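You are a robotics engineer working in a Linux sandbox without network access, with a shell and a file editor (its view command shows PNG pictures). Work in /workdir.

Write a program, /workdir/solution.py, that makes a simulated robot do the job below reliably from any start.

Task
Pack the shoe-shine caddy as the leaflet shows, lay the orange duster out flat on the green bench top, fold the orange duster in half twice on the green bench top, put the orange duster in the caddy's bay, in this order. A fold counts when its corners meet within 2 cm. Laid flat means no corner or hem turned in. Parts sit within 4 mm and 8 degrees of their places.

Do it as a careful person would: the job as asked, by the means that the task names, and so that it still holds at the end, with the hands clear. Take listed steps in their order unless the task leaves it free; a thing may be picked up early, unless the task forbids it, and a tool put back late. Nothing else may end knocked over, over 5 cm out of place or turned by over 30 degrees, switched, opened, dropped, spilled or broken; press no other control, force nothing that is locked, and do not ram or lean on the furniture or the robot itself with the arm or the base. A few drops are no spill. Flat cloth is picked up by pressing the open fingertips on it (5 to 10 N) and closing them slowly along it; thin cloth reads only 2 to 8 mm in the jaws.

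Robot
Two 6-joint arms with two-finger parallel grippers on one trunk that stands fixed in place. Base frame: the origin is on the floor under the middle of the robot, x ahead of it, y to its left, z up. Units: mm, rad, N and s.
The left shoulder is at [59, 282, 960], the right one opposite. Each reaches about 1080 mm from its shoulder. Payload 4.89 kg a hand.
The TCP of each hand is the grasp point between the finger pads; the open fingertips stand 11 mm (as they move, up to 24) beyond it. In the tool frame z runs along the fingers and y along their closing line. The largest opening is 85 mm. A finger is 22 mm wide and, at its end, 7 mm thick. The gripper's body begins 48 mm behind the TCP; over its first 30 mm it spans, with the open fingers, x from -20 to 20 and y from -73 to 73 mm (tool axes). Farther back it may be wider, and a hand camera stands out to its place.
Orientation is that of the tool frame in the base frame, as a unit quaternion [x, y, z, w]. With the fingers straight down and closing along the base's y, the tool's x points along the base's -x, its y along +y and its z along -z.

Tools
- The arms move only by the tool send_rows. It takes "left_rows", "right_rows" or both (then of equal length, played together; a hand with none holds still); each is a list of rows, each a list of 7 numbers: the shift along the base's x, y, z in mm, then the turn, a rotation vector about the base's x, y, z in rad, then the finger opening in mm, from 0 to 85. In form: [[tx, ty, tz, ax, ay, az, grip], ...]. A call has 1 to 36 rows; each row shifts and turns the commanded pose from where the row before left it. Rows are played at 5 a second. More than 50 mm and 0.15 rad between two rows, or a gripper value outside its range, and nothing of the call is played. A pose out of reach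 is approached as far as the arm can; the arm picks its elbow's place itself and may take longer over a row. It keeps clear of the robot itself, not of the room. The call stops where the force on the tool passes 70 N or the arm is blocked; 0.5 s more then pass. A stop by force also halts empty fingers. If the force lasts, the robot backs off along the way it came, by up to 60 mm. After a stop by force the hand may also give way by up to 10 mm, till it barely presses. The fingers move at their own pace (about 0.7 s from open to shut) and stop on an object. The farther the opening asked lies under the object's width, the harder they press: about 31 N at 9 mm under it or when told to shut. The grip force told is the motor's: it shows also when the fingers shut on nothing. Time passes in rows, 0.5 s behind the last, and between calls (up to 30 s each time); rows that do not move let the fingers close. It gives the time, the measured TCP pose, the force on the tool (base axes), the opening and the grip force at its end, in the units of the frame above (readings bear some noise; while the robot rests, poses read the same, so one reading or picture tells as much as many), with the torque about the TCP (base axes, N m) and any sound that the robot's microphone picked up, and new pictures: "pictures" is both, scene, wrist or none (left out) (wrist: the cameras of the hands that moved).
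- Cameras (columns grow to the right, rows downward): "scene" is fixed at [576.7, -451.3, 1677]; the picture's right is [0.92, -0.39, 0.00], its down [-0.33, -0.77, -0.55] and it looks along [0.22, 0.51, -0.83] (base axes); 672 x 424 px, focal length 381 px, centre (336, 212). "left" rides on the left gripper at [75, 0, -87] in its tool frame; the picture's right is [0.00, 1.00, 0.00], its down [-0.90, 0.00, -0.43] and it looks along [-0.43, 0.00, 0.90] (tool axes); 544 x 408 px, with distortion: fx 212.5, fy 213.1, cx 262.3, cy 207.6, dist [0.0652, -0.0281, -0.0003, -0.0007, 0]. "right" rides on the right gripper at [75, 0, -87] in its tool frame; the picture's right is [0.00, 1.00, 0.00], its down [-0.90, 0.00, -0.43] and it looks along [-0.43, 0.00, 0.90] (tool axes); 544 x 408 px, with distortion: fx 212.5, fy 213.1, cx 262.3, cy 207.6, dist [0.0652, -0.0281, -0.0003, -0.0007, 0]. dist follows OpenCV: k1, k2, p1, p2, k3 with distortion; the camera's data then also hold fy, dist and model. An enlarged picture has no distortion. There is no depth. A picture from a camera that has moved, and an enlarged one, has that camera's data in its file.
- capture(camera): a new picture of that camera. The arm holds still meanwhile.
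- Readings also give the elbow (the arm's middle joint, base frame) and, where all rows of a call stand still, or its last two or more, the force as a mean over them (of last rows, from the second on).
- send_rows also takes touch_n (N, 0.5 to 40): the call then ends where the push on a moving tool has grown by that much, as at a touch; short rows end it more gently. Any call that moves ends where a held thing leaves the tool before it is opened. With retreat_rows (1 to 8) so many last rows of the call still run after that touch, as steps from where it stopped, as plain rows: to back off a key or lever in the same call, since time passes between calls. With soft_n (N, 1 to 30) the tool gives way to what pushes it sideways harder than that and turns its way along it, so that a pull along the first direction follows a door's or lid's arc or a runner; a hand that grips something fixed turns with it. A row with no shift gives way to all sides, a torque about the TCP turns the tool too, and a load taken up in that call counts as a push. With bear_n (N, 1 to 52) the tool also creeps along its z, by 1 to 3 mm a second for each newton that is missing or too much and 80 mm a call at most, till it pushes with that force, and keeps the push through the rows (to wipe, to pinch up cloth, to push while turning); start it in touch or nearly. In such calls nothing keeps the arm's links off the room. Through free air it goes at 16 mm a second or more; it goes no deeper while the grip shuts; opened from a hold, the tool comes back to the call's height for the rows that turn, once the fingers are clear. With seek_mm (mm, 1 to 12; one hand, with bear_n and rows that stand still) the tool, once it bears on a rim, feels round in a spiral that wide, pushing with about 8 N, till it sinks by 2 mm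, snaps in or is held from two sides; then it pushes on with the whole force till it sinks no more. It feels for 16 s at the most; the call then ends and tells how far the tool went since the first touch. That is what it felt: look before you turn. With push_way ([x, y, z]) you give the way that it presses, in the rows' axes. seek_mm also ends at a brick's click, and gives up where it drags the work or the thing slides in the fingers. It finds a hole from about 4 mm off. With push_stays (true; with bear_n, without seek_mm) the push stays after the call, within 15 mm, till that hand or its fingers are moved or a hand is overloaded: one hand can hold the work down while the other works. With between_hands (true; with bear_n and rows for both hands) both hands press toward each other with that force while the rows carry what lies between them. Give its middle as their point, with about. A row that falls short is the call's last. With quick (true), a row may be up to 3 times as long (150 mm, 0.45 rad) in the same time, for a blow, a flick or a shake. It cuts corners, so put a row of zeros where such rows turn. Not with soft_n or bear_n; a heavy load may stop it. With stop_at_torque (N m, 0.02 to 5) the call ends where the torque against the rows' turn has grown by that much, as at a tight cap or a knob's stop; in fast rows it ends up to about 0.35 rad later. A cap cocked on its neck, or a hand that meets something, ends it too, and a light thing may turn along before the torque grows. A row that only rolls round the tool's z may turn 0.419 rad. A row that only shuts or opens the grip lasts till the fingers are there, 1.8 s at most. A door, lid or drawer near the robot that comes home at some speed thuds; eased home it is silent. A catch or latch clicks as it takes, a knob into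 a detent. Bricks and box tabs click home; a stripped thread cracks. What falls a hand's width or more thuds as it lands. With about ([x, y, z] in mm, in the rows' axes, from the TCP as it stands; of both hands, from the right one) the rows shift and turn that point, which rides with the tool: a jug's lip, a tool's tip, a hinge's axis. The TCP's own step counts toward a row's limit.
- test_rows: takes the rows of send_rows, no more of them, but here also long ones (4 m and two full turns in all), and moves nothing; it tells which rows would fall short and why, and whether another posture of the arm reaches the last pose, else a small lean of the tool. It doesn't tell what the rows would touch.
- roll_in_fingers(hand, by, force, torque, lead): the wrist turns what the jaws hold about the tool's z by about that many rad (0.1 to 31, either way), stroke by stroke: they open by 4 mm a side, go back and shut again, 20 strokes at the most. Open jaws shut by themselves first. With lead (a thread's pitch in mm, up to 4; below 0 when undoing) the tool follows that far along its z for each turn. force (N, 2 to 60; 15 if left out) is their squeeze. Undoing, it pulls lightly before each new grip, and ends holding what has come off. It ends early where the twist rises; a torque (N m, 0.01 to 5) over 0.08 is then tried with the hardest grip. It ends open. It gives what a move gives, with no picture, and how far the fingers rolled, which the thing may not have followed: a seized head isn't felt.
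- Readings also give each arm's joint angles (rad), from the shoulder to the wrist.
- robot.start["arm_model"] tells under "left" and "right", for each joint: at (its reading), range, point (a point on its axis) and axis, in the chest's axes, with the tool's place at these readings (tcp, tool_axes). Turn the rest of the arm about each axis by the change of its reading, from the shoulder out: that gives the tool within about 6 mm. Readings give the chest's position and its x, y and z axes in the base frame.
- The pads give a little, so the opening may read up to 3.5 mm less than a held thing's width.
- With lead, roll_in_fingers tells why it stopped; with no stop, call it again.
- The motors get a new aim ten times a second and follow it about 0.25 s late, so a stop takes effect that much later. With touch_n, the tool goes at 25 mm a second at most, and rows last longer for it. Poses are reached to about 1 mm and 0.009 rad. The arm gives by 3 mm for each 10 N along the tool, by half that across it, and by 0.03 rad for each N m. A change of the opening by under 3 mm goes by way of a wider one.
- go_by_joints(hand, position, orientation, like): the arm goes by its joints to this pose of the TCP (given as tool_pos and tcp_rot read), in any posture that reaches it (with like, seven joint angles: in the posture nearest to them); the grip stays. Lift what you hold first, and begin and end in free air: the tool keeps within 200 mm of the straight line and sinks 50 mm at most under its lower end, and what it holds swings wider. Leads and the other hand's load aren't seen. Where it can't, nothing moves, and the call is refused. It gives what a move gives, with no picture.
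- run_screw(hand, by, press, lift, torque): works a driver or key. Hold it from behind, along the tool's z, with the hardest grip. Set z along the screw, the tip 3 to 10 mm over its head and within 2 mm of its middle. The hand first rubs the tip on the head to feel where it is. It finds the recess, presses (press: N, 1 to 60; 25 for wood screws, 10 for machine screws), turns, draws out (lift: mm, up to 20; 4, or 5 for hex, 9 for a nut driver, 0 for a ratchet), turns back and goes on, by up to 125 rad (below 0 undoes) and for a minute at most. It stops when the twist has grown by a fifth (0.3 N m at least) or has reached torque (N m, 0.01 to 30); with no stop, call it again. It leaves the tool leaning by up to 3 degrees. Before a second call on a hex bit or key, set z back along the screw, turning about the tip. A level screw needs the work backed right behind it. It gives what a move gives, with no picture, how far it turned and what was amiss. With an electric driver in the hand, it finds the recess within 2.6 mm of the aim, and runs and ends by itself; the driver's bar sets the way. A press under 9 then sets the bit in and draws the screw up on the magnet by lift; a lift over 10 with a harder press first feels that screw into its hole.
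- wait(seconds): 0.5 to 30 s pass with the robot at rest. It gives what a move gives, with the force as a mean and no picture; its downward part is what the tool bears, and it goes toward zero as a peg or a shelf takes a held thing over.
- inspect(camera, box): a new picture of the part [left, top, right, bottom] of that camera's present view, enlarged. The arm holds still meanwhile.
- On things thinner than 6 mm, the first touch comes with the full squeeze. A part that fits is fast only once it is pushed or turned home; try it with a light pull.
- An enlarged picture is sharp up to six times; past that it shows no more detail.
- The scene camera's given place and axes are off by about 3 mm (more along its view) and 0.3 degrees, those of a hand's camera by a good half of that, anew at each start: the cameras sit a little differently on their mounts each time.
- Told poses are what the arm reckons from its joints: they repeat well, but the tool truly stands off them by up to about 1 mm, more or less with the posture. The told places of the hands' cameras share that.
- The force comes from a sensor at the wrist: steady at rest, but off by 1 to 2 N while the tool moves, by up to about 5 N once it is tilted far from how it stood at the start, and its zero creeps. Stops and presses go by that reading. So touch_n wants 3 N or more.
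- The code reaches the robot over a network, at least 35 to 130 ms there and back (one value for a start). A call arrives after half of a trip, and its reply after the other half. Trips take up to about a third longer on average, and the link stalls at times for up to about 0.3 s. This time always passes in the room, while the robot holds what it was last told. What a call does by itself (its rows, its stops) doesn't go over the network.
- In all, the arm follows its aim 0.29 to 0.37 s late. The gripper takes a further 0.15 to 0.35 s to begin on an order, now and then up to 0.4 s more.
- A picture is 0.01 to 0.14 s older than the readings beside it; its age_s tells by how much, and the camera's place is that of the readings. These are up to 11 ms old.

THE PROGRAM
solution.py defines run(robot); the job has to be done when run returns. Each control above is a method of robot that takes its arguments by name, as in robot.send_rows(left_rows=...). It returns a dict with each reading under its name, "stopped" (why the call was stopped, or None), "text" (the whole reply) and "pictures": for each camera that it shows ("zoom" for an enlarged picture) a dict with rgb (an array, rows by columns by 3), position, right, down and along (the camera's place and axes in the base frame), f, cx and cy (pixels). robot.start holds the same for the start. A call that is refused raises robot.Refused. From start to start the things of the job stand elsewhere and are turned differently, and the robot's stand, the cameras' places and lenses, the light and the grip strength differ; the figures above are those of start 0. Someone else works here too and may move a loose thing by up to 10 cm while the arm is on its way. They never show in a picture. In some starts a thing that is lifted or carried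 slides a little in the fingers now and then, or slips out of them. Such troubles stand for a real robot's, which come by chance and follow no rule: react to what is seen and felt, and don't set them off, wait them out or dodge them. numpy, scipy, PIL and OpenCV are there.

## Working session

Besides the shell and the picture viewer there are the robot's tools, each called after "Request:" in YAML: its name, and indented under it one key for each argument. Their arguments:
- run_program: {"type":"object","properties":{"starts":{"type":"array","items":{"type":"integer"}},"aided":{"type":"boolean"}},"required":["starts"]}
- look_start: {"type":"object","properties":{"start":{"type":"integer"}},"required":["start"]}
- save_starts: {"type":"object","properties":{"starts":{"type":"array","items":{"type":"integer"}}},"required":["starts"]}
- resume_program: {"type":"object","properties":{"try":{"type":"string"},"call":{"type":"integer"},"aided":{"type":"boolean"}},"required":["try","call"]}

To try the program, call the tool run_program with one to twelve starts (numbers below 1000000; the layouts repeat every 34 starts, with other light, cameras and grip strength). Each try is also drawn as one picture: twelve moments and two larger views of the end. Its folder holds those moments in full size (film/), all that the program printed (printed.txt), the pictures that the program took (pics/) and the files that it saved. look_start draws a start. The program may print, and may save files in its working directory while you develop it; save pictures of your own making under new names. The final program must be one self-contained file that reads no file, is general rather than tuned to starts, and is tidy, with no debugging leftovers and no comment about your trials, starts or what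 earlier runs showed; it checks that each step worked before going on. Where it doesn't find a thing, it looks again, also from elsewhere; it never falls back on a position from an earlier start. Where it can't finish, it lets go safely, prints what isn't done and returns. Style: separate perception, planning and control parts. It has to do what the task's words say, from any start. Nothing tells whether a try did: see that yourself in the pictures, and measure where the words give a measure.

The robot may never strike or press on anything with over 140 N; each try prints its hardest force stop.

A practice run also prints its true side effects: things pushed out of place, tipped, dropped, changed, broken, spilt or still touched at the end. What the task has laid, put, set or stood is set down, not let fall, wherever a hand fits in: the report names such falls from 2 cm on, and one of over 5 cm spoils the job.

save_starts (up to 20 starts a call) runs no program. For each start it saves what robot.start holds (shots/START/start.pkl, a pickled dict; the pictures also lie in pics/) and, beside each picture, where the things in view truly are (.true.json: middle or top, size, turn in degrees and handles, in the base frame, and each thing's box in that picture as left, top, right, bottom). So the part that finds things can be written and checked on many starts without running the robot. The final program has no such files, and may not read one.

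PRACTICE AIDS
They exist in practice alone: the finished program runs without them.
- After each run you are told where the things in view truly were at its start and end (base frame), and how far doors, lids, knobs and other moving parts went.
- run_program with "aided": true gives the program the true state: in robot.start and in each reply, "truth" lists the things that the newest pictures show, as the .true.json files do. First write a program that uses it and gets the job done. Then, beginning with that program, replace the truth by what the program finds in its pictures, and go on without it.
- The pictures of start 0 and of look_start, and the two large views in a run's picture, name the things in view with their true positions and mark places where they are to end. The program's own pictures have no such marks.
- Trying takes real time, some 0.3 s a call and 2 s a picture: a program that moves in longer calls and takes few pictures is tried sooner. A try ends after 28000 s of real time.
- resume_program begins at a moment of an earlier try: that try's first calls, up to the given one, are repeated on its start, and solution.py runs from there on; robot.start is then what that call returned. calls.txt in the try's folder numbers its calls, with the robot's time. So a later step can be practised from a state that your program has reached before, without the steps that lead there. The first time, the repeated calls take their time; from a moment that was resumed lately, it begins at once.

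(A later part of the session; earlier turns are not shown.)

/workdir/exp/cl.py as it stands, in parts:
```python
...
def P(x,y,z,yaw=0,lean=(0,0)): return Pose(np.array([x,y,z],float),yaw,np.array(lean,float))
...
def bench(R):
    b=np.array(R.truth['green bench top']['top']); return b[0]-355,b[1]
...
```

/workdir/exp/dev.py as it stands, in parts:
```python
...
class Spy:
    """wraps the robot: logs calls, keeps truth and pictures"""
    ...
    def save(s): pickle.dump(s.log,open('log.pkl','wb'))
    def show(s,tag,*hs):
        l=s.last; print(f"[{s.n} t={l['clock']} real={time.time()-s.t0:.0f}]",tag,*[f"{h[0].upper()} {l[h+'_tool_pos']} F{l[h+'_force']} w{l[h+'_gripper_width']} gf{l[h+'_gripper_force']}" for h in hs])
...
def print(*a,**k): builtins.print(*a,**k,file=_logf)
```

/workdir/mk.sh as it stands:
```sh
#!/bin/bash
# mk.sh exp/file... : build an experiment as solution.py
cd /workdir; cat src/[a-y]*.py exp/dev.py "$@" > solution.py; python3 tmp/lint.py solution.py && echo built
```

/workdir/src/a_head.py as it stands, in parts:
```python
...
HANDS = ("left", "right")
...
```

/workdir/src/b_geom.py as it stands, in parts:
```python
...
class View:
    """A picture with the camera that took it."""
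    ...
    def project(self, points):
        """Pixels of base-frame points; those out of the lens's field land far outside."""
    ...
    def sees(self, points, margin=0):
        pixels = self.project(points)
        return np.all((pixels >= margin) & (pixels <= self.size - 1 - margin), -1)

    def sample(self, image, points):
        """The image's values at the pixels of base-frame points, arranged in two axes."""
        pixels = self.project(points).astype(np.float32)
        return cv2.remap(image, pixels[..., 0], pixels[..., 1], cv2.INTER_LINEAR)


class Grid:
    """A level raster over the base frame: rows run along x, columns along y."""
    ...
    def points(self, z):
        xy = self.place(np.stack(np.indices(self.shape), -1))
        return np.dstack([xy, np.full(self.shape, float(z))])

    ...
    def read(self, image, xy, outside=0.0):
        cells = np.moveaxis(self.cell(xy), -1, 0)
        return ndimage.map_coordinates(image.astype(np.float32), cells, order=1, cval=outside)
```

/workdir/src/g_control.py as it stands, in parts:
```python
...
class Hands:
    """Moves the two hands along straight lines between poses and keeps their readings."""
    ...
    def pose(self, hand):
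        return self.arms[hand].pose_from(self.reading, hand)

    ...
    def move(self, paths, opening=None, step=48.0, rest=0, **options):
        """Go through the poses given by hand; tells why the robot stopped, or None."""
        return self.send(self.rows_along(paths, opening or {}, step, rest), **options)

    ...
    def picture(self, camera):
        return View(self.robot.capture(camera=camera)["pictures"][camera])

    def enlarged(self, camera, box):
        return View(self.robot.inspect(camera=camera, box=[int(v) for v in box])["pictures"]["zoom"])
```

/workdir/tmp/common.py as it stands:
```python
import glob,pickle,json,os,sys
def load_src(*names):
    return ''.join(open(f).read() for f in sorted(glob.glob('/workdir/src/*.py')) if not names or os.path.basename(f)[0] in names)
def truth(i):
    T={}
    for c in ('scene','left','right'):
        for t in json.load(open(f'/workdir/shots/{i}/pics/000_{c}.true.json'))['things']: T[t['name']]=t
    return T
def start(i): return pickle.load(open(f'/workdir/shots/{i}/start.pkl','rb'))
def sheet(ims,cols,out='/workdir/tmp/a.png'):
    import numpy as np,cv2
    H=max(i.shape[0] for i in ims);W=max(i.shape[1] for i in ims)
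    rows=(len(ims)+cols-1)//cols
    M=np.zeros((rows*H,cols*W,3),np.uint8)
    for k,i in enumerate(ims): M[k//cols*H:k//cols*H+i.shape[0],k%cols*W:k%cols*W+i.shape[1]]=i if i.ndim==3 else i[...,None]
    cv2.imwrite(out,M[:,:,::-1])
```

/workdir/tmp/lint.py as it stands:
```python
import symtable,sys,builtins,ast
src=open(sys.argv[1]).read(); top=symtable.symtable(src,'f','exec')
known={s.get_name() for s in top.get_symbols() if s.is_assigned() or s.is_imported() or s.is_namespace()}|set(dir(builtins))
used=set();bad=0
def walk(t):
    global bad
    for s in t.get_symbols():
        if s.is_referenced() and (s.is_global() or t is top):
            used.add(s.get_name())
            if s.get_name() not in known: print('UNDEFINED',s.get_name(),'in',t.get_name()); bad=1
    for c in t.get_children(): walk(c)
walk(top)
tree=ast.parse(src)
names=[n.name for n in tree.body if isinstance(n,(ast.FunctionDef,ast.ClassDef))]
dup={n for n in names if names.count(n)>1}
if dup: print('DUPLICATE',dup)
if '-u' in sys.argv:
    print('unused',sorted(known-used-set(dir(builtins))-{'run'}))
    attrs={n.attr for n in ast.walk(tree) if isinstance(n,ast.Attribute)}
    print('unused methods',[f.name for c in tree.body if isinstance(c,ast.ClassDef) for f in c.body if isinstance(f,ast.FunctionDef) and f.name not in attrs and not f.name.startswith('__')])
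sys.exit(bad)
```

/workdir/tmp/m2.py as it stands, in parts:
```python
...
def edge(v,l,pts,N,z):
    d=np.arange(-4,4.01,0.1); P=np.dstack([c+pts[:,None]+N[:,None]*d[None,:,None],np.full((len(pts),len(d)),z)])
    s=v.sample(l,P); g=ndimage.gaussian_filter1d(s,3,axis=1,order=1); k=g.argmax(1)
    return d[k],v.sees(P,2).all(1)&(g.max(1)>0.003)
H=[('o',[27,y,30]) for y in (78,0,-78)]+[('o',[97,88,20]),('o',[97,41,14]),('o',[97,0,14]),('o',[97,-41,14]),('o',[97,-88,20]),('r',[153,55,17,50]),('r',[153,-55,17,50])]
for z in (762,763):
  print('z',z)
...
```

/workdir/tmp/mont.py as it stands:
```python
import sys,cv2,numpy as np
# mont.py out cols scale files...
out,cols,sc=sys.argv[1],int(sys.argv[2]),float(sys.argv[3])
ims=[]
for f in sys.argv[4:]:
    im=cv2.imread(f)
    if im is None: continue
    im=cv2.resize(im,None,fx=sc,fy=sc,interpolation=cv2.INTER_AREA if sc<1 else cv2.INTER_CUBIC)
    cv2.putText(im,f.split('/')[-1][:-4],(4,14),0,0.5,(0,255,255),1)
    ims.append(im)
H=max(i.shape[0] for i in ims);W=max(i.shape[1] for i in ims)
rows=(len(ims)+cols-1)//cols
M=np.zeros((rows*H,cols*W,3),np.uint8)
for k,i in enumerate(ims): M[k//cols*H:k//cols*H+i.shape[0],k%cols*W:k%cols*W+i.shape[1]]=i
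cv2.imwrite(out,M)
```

View /workdir/tmp/a.png

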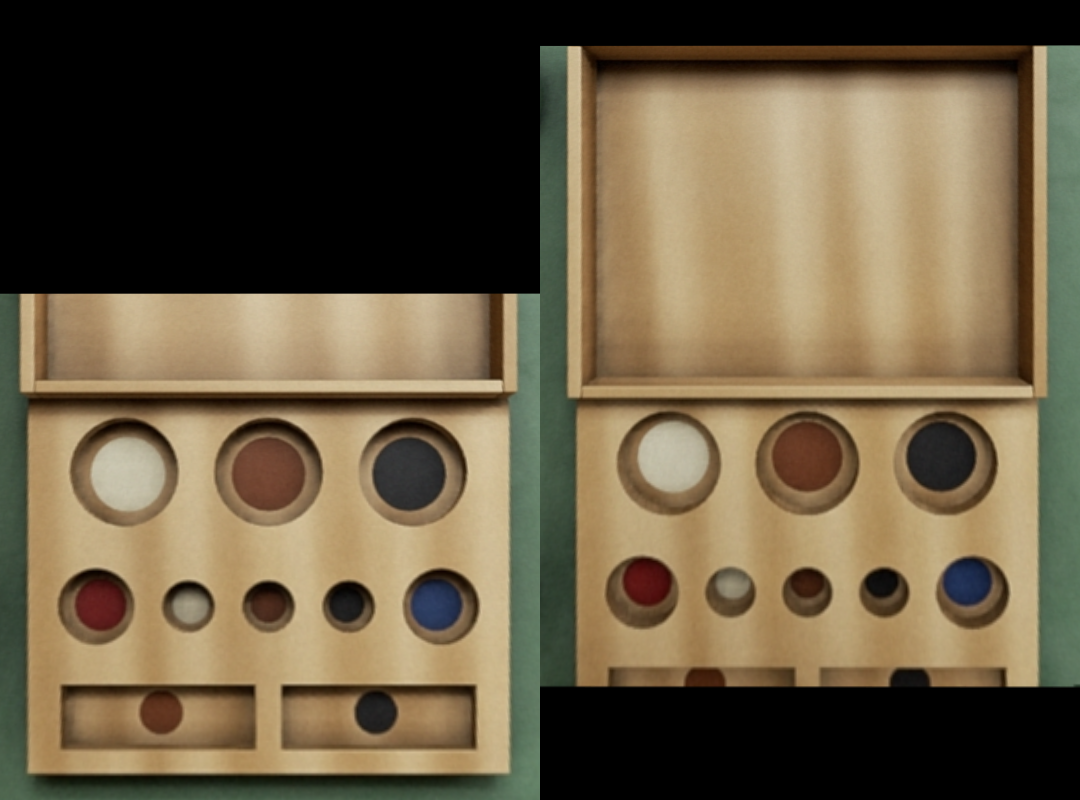

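```bash
cd /workdir/tmp && sed -i "s/^H=.*/H=[('o',[36,y,27]) for y in (71,-1,-73)]+[('o',[103,85,19]),('o',[103,39,13]),('o',[103,-1,13]),('o',[103,-41,13]),('o',[103,-87,19]),('r',[158,54,16,48.5]),('r',[158,-56,16,48.5])]/; s/np.arange(-4,4.01,0.1)/np.arange(-2.5,2.51,0.1)/; s/(762,763)/(762,763,764)/" m2.py && python3 m2.py 2>/dev/null; cat > m3.py <<'EOF'
exec(open('m2.py').read().split('H=[')[0])
# depth of the dots
for x,y,r in [(36,71,27),(36,-1,27),(36,-73,27),(103,85,19),(103,-1,13),(103,-87,19),(158,54,16),(158,-56,16)]:
    g=Grid(c+[x-r,y-r],c+[x+r,y+r],0.5); best=[]
    m=np.hypot(*(np.indices(g.shape)-2*r))<2*r*0.82
    for z in np.arange(740,762,0.5):
        O=[v.sample(v.rgb,g.points(z)).astype(float) for v in V if v.sees(g.points(z)).all()]
        O=np.array([np.log(o+8)-np.log(o+8)[m].mean(0) for o in O]); best.append((np.abs(O-np.median(O,0))[:,m].mean(),z))
    print(x,y,min(best))
EOF
python3 m3.py; cd /workdir/runs/011_start4/pics; python3 /workdir/tmp/mont.py /workdir/tmp/a.png 3 1.0 028_zoom.png 031_zoom.png 034_zoom.png 038_zoom.png 041_zoom.png 027_right.png
```

```text
z 762
[35.8 70.8 27.1] [0.38 0.23 0.08] [36.1 35.4 35.8  nan  nan 35.3 36.3] [71.2 70.7 70.8  nan  nan 70.8 70.5]
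[35.7 -1.5 27. ] [0.38 0.26 0.07] [36.1 35.4 36.   nan 35.4 35.3 36.3] [-1.  -1.6 -1.6  nan -1.1 -1.3 -1.7]
[ 36.  -73.8  27.1] [0.33 0.35 0.09] [36.  35.5 36.   nan 35.5  nan 36.3] [-73.1 -73.9 -73.9   nan -73.3   nan -73.8]
[103.1  84.9  18.9] [0.43 0.2  0.1 ] [103.4 102.9 103.3 102.6   nan 102.7 103.8] [85.2 84.8 84.9 84.5  nan 84.9 84.8]
[103.   38.6  12.8] [0.45 0.32 0.12] [103.5 103.  103.5 102.6 102.8 102.7 103.9] [39.2 38.6 38.7 38.4 39.3 38.5 38.6]
[103.   -1.6  12.9] [0.42 0.3  0.1 ] [103.4 103.  103.4 102.7 102.9 102.7 103.9] [-0.9 -1.6 -1.6 -1.7 -0.9 -1.5 -1.6]
[103.  -41.6  13. ] [0.34 0.31 0.13] [103.3 103.  103.4 102.7 102.9 102.6 103.5] [-41.  -41.7 -41.6 -41.9 -41.2 -41.4 -41.7]
[103.2 -87.9  18.9] [0.4  0.35 0.1 ] [103.4 103.  103.5 102.7 102.9   nan 103.8] [-87.1 -87.9 -88.  -88.  -87.3   nan -88. ]
[158.1  53.8  16.   48.7] [0.3  0.2  0.1  0.02] [158.5 158.1 158.5 157.9   nan 157.8   nan] [54.  53.7 53.8 53.4  nan 53.8  nan]
[158.2 -56.7  16.1  48.7] [0.24 0.3  0.13 0.06] [158.5 158.2 158.7 158.  158.2   nan   nan] [-56.  -56.7 -56.7 -56.8 -56.2   nan   nan]
z 763
[35.8 70.4 27. ] [0.25 0.31 0.07] [36.2 35.5 35.8  nan  nan 35.5 36. ] [71.  70.4 70.4  nan  nan 71.  70.3]
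[35.8 -1.6 26.9] [0.25 0.32 0.06] [36.2 35.6 36.   nan 35.6 35.5 36. ] [-1.  -1.6 -1.6  nan -1.6 -0.9 -1.7]
[ 35.9 -73.6  27. ] [0.2  0.27 0.08] [36.1 35.6 35.9  nan 35.6  nan 36. ] [-72.9 -73.6 -73.6   nan -73.5   nan -73.6]
[102.8  84.6  18.9] [0.29 0.3  0.08] [103.3 102.8 102.9 102.6   nan 102.6 103.3] [85.  84.5 84.6 84.1  nan 85.  84.6]
[102.9  38.5  12.8] [0.32 0.26 0.11] [103.4 102.9 103.1 102.6 102.7 102.6 103.4] [39.1 38.5 38.5 38.2 38.7 38.8 38.5]
[102.9  -1.5  12.8] [0.29 0.28 0.09] [103.3 102.9 103.1 102.7 102.8 102.6 103.4] [-0.9 -1.6 -1.5 -1.7 -1.4 -1.  -1.6]
[102.9 -41.5  12.9] [0.22 0.36 0.12] [103.2 102.9 103.  102.7 102.8 102.5 103. ] [-40.8 -41.6 -41.5 -41.7 -41.5 -40.7 -41.6]
[103.  -87.6  18.9] [0.24 0.27 0.09] [103.3 102.8 103.1 102.7 102.8   nan 103.3] [-86.9 -87.6 -87.6 -87.6 -87.5   nan -87.8]
[157.8  53.5  16.   48.5] [0.27 0.32 0.08 0.03] [158.3 157.8 158.  157.7   nan 157.5   nan] [53.9 53.4 53.5 53.2  nan 54.1  nan]
[157.9 -56.5  16.1  48.5] [0.18 0.24 0.12 0.04] [158.3 157.9 158.1 157.8 157.9   nan   nan] [-55.9 -56.5 -56.4 -56.5 -56.5   nan   nan]
z 764
[35.7 70.1 26.9] [0.23 0.45 0.05] [36.2 35.7 35.7  nan  nan 35.7 35.6] [70.8 70.1 70.1  nan  nan 71.2 70. ]
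[35.7 -1.6 26.8] [0.22 0.53 0.05] [36.3 35.7 35.9  nan 35.7 35.6 35.6] [-1.  -1.6 -1.6  nan -2.  -0.4 -1.7]
[ 35.8 -73.3  26.9] [0.19 0.31 0.06] [36.2 35.8 35.9  nan 35.8  nan 35.6] [-72.7 -73.3 -73.2   nan -73.6   nan -73.4]
[102.6  84.2  18.8] [0.24 0.45 0.08] [103.2 102.7 102.6 102.6   nan 102.5 102.7] [84.7 84.2 84.2 83.7  nan 85.1 84.3]
[102.7  38.4  12.7] [0.25 0.4  0.11] [103.3 102.8 102.7 102.6 102.6 102.5 102.9] [39.  38.3 38.4 38.1 38.1 39.2 38.4]
[102.7  -1.6  12.8] [0.23 0.43 0.08] [103.3 102.8 102.7 102.7 102.6 102.5 102.8] [-0.9 -1.6 -1.5 -1.7 -1.8 -0.6 -1.6]
[102.6 -41.4  12.8] [0.23 0.54 0.11] [103.1 102.8 102.6 102.7 102.6 102.4 102.4] [-40.7 -41.4 -41.3 -41.5 -41.8 -40.1 -41.5]
[102.7 -87.2  18.8] [0.18 0.29 0.08] [103.2 102.7 102.8 102.7 102.7   nan 102.7] [-86.7 -87.2 -87.2 -87.2 -87.6   nan -87.5]
[157.4  53.3  15.9  48.3] [0.3  0.48 0.08 0.05] [158.  157.4 157.4 157.4   nan 157.1   nan] [53.7 53.2 53.3 52.9  nan 54.3  nan]
[157.6 -56.3  16.   48.3] [0.22 0.33 0.11 0.04] [158.1 157.5 157.5 157.6 157.6   nan   nan] [-55.7 -56.3 -56.2 -56.3 -56.8   nan   nan]
36 71 (np.float64(0.04753827855152857), np.float64(752.0))
36 -1 (np.float64(0.03331616248594791), np.float64(752.5))
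36 -73 (np.float64(0.021843825871010556), np.float64(753.5))
103 85 (np.float64(0.07321399808499049), np.float64(753.5))
103 -1 (np.float64(0.13451949677888161), np.float64(758.0))
103 -87 (np.float64(0.08943620402926208), np.float64(755.5))
158 54 (np.float64(0.09281974124060226), np.float64(752.5))
158 -56 (np.float64(0.07429251754664712), np.float64(753.0))
```

View /workdir/tmp/a.png

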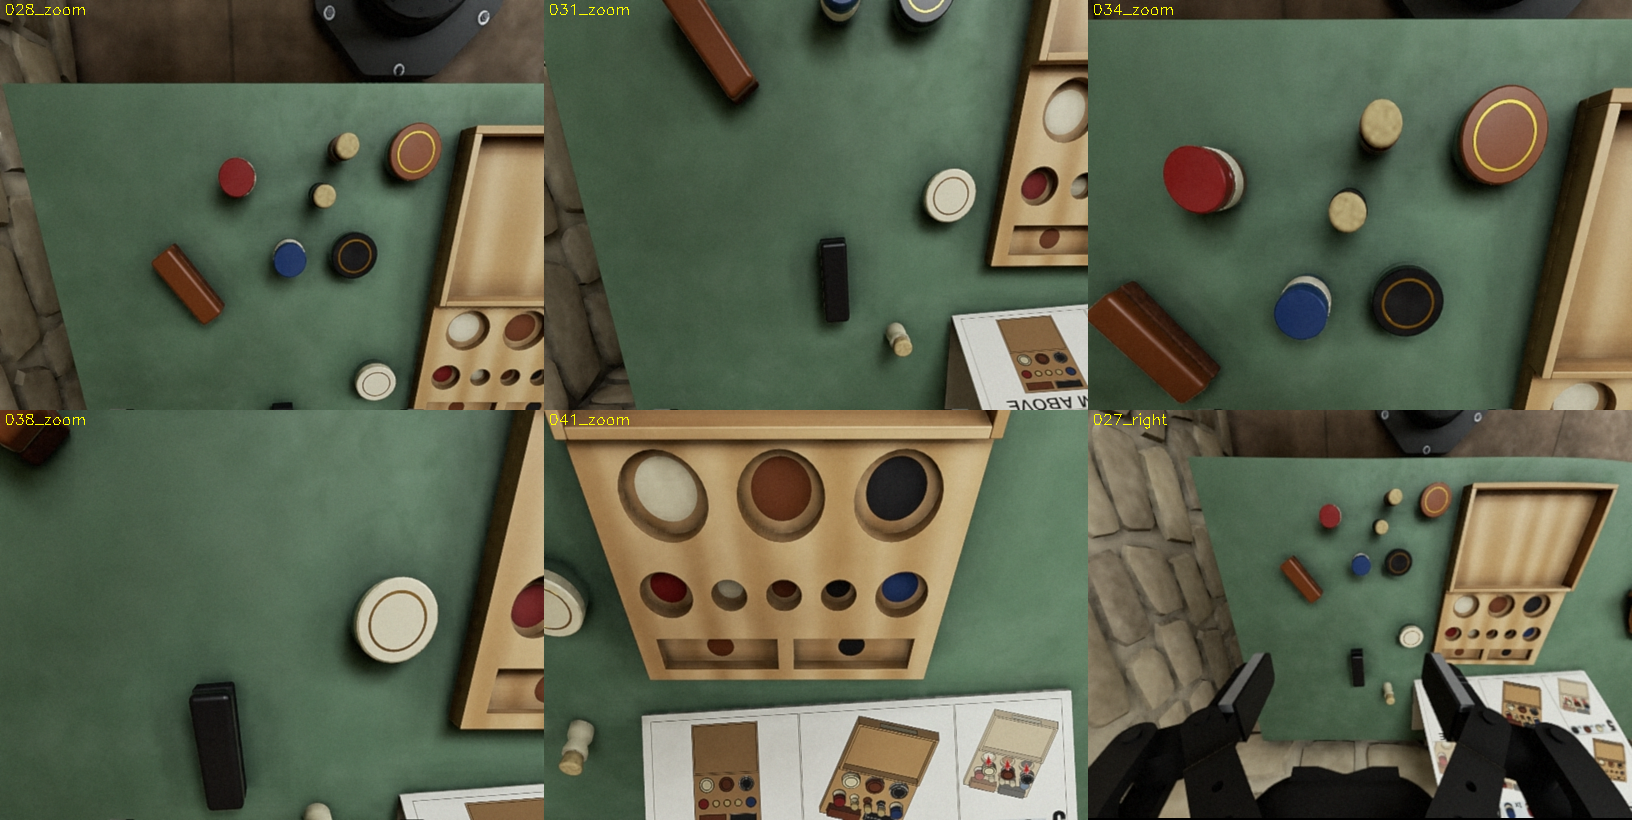

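```bash
cd /workdir && cat > exp/e7.py <<'EOF'
def zoom_on(H,h,p,half):
    v=H.picture(h); c=v.project(np.array(p,float)); 
    return H.enlarged(h,[max(0,c[0]-half*4/3),max(0,c[1]-half),min(544,c[0]+half*4/3),min(408,c[1]+half)])
def run(robot):
    R=Spy(robot); H=Hands(R); x0,by=bench(R); bx=x0+355; c=np.array([bx-135,by-110]); T=dict(R.truth)
    try:
        H.move({'left':[P(500,450,1050,0)]})
        H.move({'right':[P(640,-330,900,0)]},rest=1)
        for n,half in [('black dauber',34),('brown dauber',34),('blue cream pot',34),('red cream pot',34),('brown wax tin',40),('black wax tin',40),('brown buffing brush',60),('cream dauber',34)]:
            try: zoom_on(H,'right',T[n]['centre'],half)
            except Exception as e: print(n,e)
        H.move({'right':[P(640,-330,900,np.pi/2,(0.9,0))]},rest=1)
        for n,half in [('cream dauber',34),('cream wax tin',40),('black buffing brush',50)]:
            try: zoom_on(H,'right',T[n]['centre'],half)
            except Exception as e: print(n,e)
        H.move({'right':[P(600,-100,1000,0),P(700,50,950,0,(1.35,0))]},rest=1)
        zoom_on(H,'right',T['leaflet']['centre'] if 'leaflet' in T else [926,59,873],110)
        zoom_on(H,'right',[926,59+105,933],60); zoom_on(H,'right',[926,59-105,933],60);zoom_on(H,'right',[880,59+105,810],60); zoom_on(H,'right',[880,59-105,810],60)
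        H.move({'right':[P(600,-100,1000,np.pi/2)]})
        H.move({'left':[P(600,200,1000,-np.pi/2,(0,-1.55))]},rest=1)
        for w in (85,56,28):
            H.move({'right':[H.pose('right')]},opening={'right':w},rest=5); R.show('w',*HANDS)
            zoom_on(H,'left',[600,-100,1070],90)
        H.move({'right':[P(600,-100,1000,0)]},rest=2);zoom_on(H,'left',[600,-100,1100],120)
    finally: R.save()
EOF
./mk.sh exp/cl.py exp/e7.py
```

```text
built
```

Request:
run_program:
  starts: [4]
  aided: true

```text
start 4: the program ran to its end; ended at 34 s after 50 calls; force stops 0; side effects: none; picture: runs/012_start4/film.png
truly, at the start (base frame, mm): black wax tin middle [537.0, -234.0, 753.0], turned -76.0 degrees; brown wax tin middle [432.0, -182.0, 753.0], turned -95.0 degrees; cream wax tin middle [706.0, -188.0, 753.0], turned -79.0 degrees; black dauber middle [473.0, -276.0, 768.0], turned 114.0 degrees; brown dauber middle [429.0, -257.0, 768.0], turned 0.0 degrees; cream dauber middle [871.0, -229.0, 768.0], turned 145.0 degrees; blue cream pot middle [538.0, -308.0, 763.0], turned 33.0 degrees; red cream pot middle [456.0, -363.0, 763.0], turned -6.0 degrees; black buffing brush middle [798.0, -309.0, 758.0], turned -176.0 degrees; brown buffing brush middle [572.0, -427.0, 758.0], turned 36.0 degrees; orange duster middle [626.0, 339.0, 758.0], its own corners [[654.0, 450.0, 741.0], [696.0, 309.0, 748.0], [659.0, 290.0, 766.0], [533.0, 413.0, 746.0]], 30% lying open; green bench top top [730.0, 100.0, 740.0], turned -90.0 degrees; caddy's bay top [502.0, -10.0, 752.0], turned -90.0 degrees; shoe-shine caddy middle [595.0, -10.0, 758.0], turned -90.0 degrees
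truly, at the end (base frame, mm): black wax tin middle [537.0, -234.0, 753.0], turned -76.0 degrees; brown wax tin middle [432.0, -182.0, 753.0], turned -95.0 degrees; cream wax tin middle [706.0, -188.0, 753.0], turned -79.0 degrees; black dauber middle [473.0, -276.0, 768.0], turned 114.0 degrees; brown dauber middle [429.0, -257.0, 768.0], turned 0.0 degrees; cream dauber middle [871.0, -229.0, 768.0], turned 145.0 degrees; blue cream pot middle [538.0, -308.0, 763.0], turned 33.0 degrees; red cream pot middle [456.0, -363.0, 763.0], turned -6.0 degrees; black buffing brush middle [798.0, -309.0, 758.0], turned -176.0 degrees; brown buffing brush middle [572.0, -427.0, 758.0], turned 36.0 degrees; orange duster middle [626.0, 339.0, 758.0], its own corners [[654.0, 450.0, 741.0], [696.0, 309.0, 748.0], [659.0, 290.0, 766.0], [533.0, 413.0, 746.0]], 30% lying open; green bench top top [730.0, 100.0, 740.0], turned -90.0 degrees; caddy's bay top [502.0, -10.0, 752.0], turned -90.0 degrees; shoe-shine caddy middle [595.0, -10.0, 758.0], turned -90.0 degrees; leaflet middle [926.0, 59.0, 873.0], turned -85.0 degrees
```

```bash
cd /workdir/runs/012_start4 && cat dev.txt && cd pics && ls *zoom.png | wc -l && python3 /workdir/tmp/mont.py /workdir/tmp/a.png 4 0.7 $(ls *zoom.png | head -11)
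```

```text
black dauber -2 is not a number from 0 to 408
brown dauber -79 is not a number from 0 to 408
red cream pot -31 is not a number from 0 to 408
brown wax tin -47 is not a number from 0 to 408
[35 t=25.1 real=27] w L [599.0, 200.2, 1000.5] F[4.8, 1.4, 1.3] w85.1 gf0.1 R [600.4, -100.2, 1000.2] F[-0.2, 0.4, -0.3] w85.1 gf0.0
[38 t=27.5 real=30] w L [598.9, 200.4, 1000.5] F[4.6, 1.2, 1.0] w85.1 gf0.0 R [600.4, -100.2, 1000.2] F[-0.2, 0.5, -0.4] w56.3 gf0.1
[41 t=30.0 real=32] w L [598.9, 200.4, 1000.5] F[4.7, 1.0, 0.8] w85.1 gf0.1 R [600.4, -100.2, 1000.2] F[-0.2, 0.1, -0.7] w28.4 gf0.1
16
```

View /workdir/tmp/a.png

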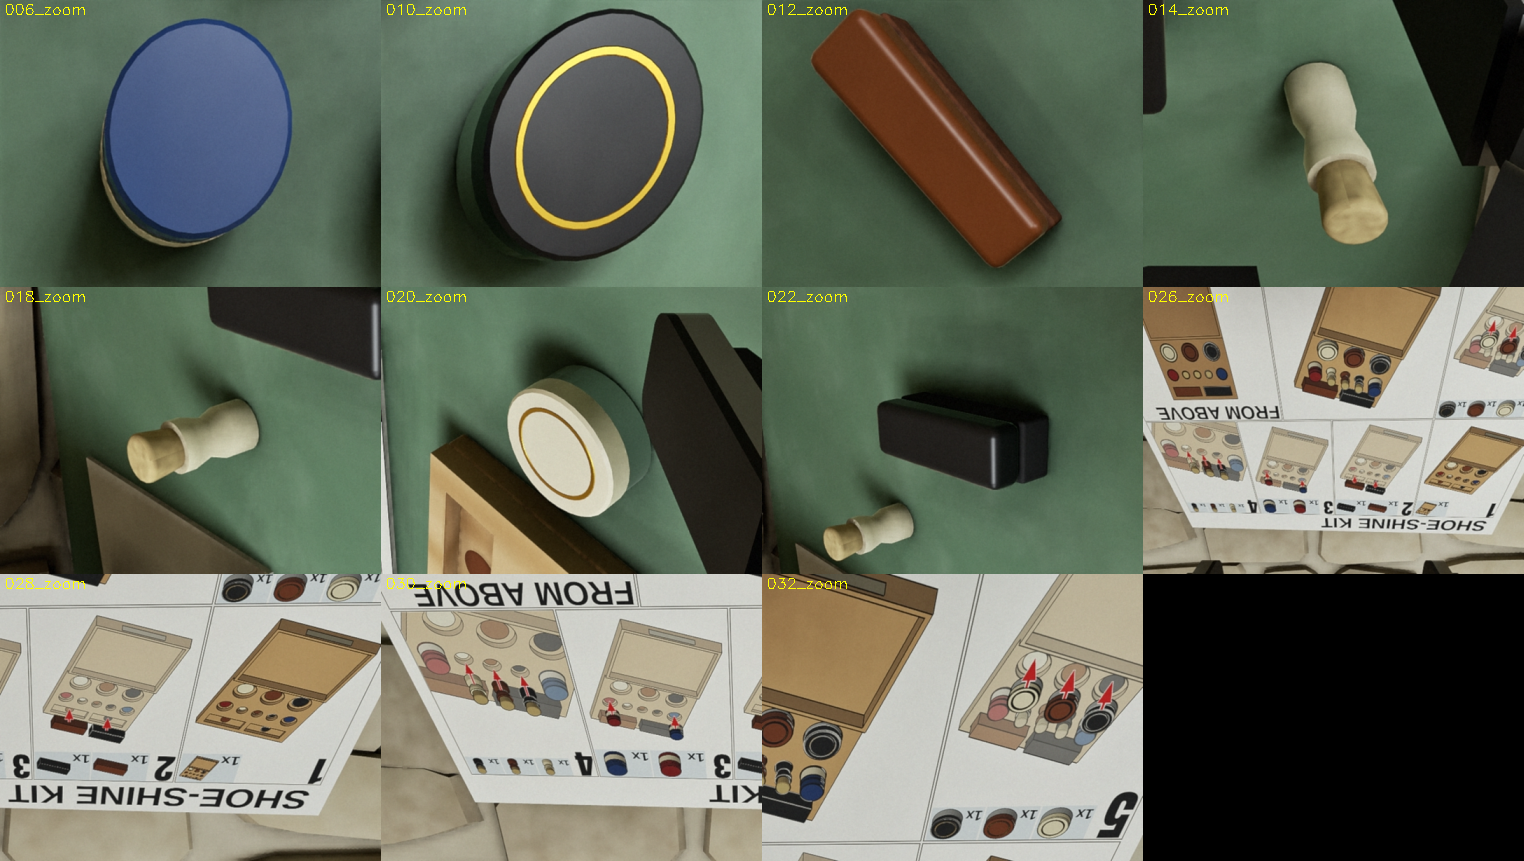

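```bash
cd /workdir/tmp && cat > m4.py <<'EOF'
from common import *
exec(load_src('a','b'))
L=[(n,View(p)) for n,c,p,t in pickle.load(open('../runs/012_start4/log.pkl','rb')) if c=='zoom']
ims=[]
for (n,v),y in zip(L[-4:],(-89,-89,-89,-100)):
    s=0.6
    X,Z=np.meshgrid(np.arange(-130,130,s),np.arange(230,-40,-s))
    P=np.dstack([600.4+X,np.full(X.shape,y),1000.2+Z]); im=v.sample(v.rgb,P); im=(255*(im/255.)**0.5).astype(np.uint8)
    for x in range(-120,130,20):
        for z in range(-40,230,20): cv2.circle(im,(int((x+130)/s),int((230-z)/s)),2 if x and z else 3,(255,0,0) if x and z else (0,0,255),-1)
    ims.append(im)
sheet(ims,4)
EOF
python3 m4.py
```

```text
(no output)
```

View /workdir/tmp/a.png

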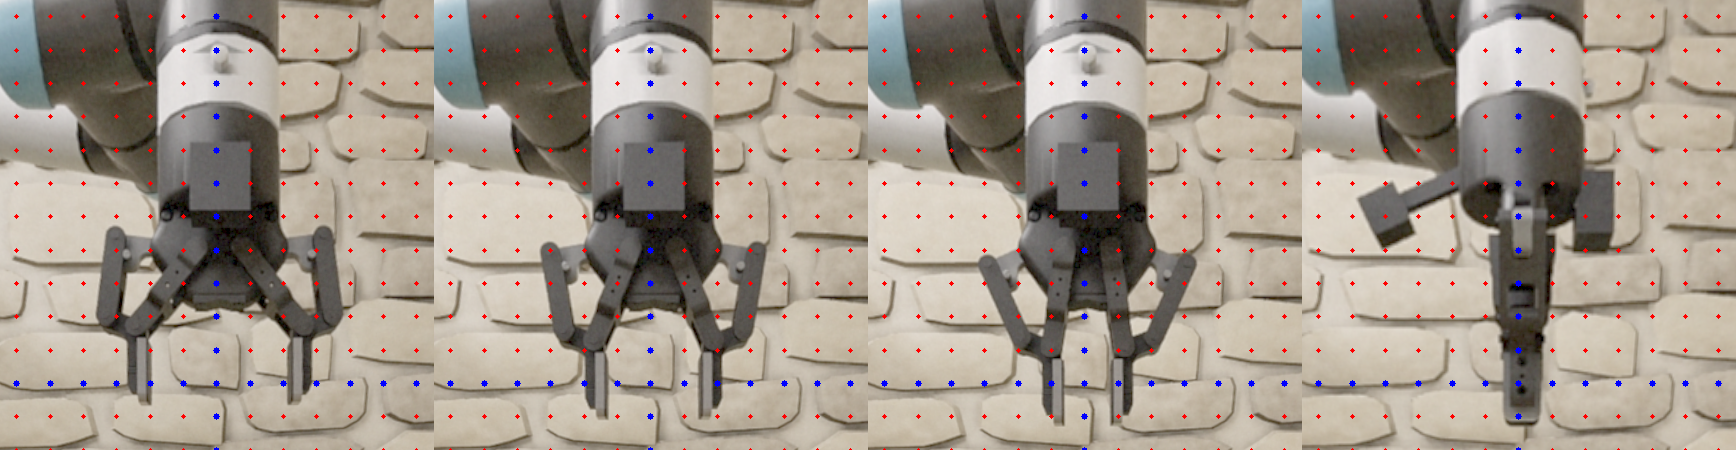

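```bash
cd /workdir/tmp && cat > c1.py <<'EOF'
from common import *
exec(load_src('a','b'))
import collections
D=collections.defaultdict(list); B=[]; SP=[]
for i in list(range(20))+list(range(34,54)):
    s=start(i); T=truth(i); SP.append([*s['left_tool_pos'],*s['right_tool_pos']])
    for cam in ('right','left','scene'):
        v=View(s['pictures'][cam]); r=v.rgb.astype(float)
        g=(r[...,1]>1.12*r[...,0])&(r[...,1]>1.08*r[...,2])&(r[...,1]>30)
        if g.mean()<0.03: continue
        b=np.median(r[g],0); B.append(b); L=np.log(r+8)-np.log(b+8)
        F=np.dstack([L.mean(2),L[...,0]-L[...,1],L[...,2]-L[...,1]]).astype(np.float32)
        D['bench'].append(np.percentile(F[g],[2,98],axis=0).T.ravel())
        seen={t['name'] for t in json.load(open(f'/workdir/shots/{i}/pics/000_{cam}.true.json'))['things']}
        for n,t in T.items():
            if n not in seen: continue
            if 'foot_top_z' in t and t['size'][0]<100: p=np.array([*t['centre'][:2],t['foot_top_z'][1]])
            elif 'bay' in n: p=np.array(t['top'])
            elif 'leaflet' in n: p=np.array(t['centre'])
            else: continue
            P=p+np.array([[[x,y,0] for x in (-3,0,3)] for y in (-3,0,3)])*(10 if n in('leaflet',"caddy's bay") else 1)
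            if not v.sees(P,2).all() or (cam!='scene' and v.project(p)[1]>235): continue
            D[n].append(np.median(v.sample(F,P).reshape(-1,3),0))
np.set_printoptions(precision=2,suppress=True,linewidth=200)
print('bench rgb',np.percentile(B,[0,50,100],axis=0).tolist()); print(np.percentile(SP,[0,50,100],axis=0))
for n,x in D.items(): print(f'{n:22s}',len(x),*np.percentile(x,[8,50,92],axis=0).T)
print([ (t['name'],t['size']) for i in range(20) for t in truth(i).values() if t['name']=='leaflet'][:1], set(n for i in range(20) for n in truth(i)))
EOF
python3 c1.py
```

```text
bench rgb [[68.0, 85.0, 61.0], [102.0, 125.0, 97.0], [145.0, 181.0, 153.0]]
[[ 517.5   102.3   989.9   300.8  -617.6   988.9 ]
 [ 584.15  237.2  1058.    595.05 -273.55 1030.65]
 [ 692.6   424.5  1099.1   720.3  -106.4  1097.2 ]]
bench                  119 [-0.7  -0.54 -0.42] [0.15 0.26 0.41] [-0.04 -0.03 -0.02] [0.04 0.05 0.09] [-0.09 -0.06 -0.05] [0.04 0.06 0.08]
black dauber           69 [0.04 0.43 0.58] [0.25 0.3  0.34] [-0.12 -0.08 -0.02]
blue cream pot         62 [-0.65 -0.45 -0.13] [-0.16 -0.12 -0.02] [0.49 0.72 0.75]
brown buffing brush    61 [-0.82 -0.58 -0.2 ] [0.59 0.85 0.87] [-0.5  -0.43 -0.13]
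caddy's bay            96 [0.3  0.48 0.6 ] [0.28 0.32 0.36] [-0.1  -0.05  0.01]
black wax tin          67 [-1.47 -1.16 -0.47] [0.22 0.28 0.35] [0.02 0.16 0.23]
brown wax tin          68 [-0.59 -0.37  0.11] [0.54 0.8  0.84] [-0.41 -0.34 -0.01]
cream wax tin          71 [0.47 0.67 0.86] [0.21 0.24 0.26] [0.09 0.13 0.18]
brown dauber           61 [0.16 0.43 0.54] [0.25 0.29 0.33] [-0.11 -0.07 -0.03]
cream dauber           64 [-0.02  0.36  0.56] [0.25 0.31 0.35] [-0.14 -0.09 -0.03]
red cream pot          63 [-0.76 -0.57 -0.26] [1.04 1.36 1.47] [0.05 0.14 0.19]
black buffing brush    53 [-1.52 -1.25 -0.96] [0.23 0.27 0.32] [0.08 0.17 0.22]
leaflet                11 [0.58 0.66 0.71] [0.21 0.22 0.24] [0.15 0.19 0.22]
[('leaflet', [420.0, 193.0, 265.0])] {'black buffing brush', 'blue cream pot', 'black dauber', "caddy's bay", 'orange duster', 'leaflet', 'red cream pot', 'black wax tin', 'cream wax tin', 'brown wax tin', 'shoe-shine caddy', 'green bench top', 'brown dauber', 'cream dauber', 'brown buffing brush'}
```

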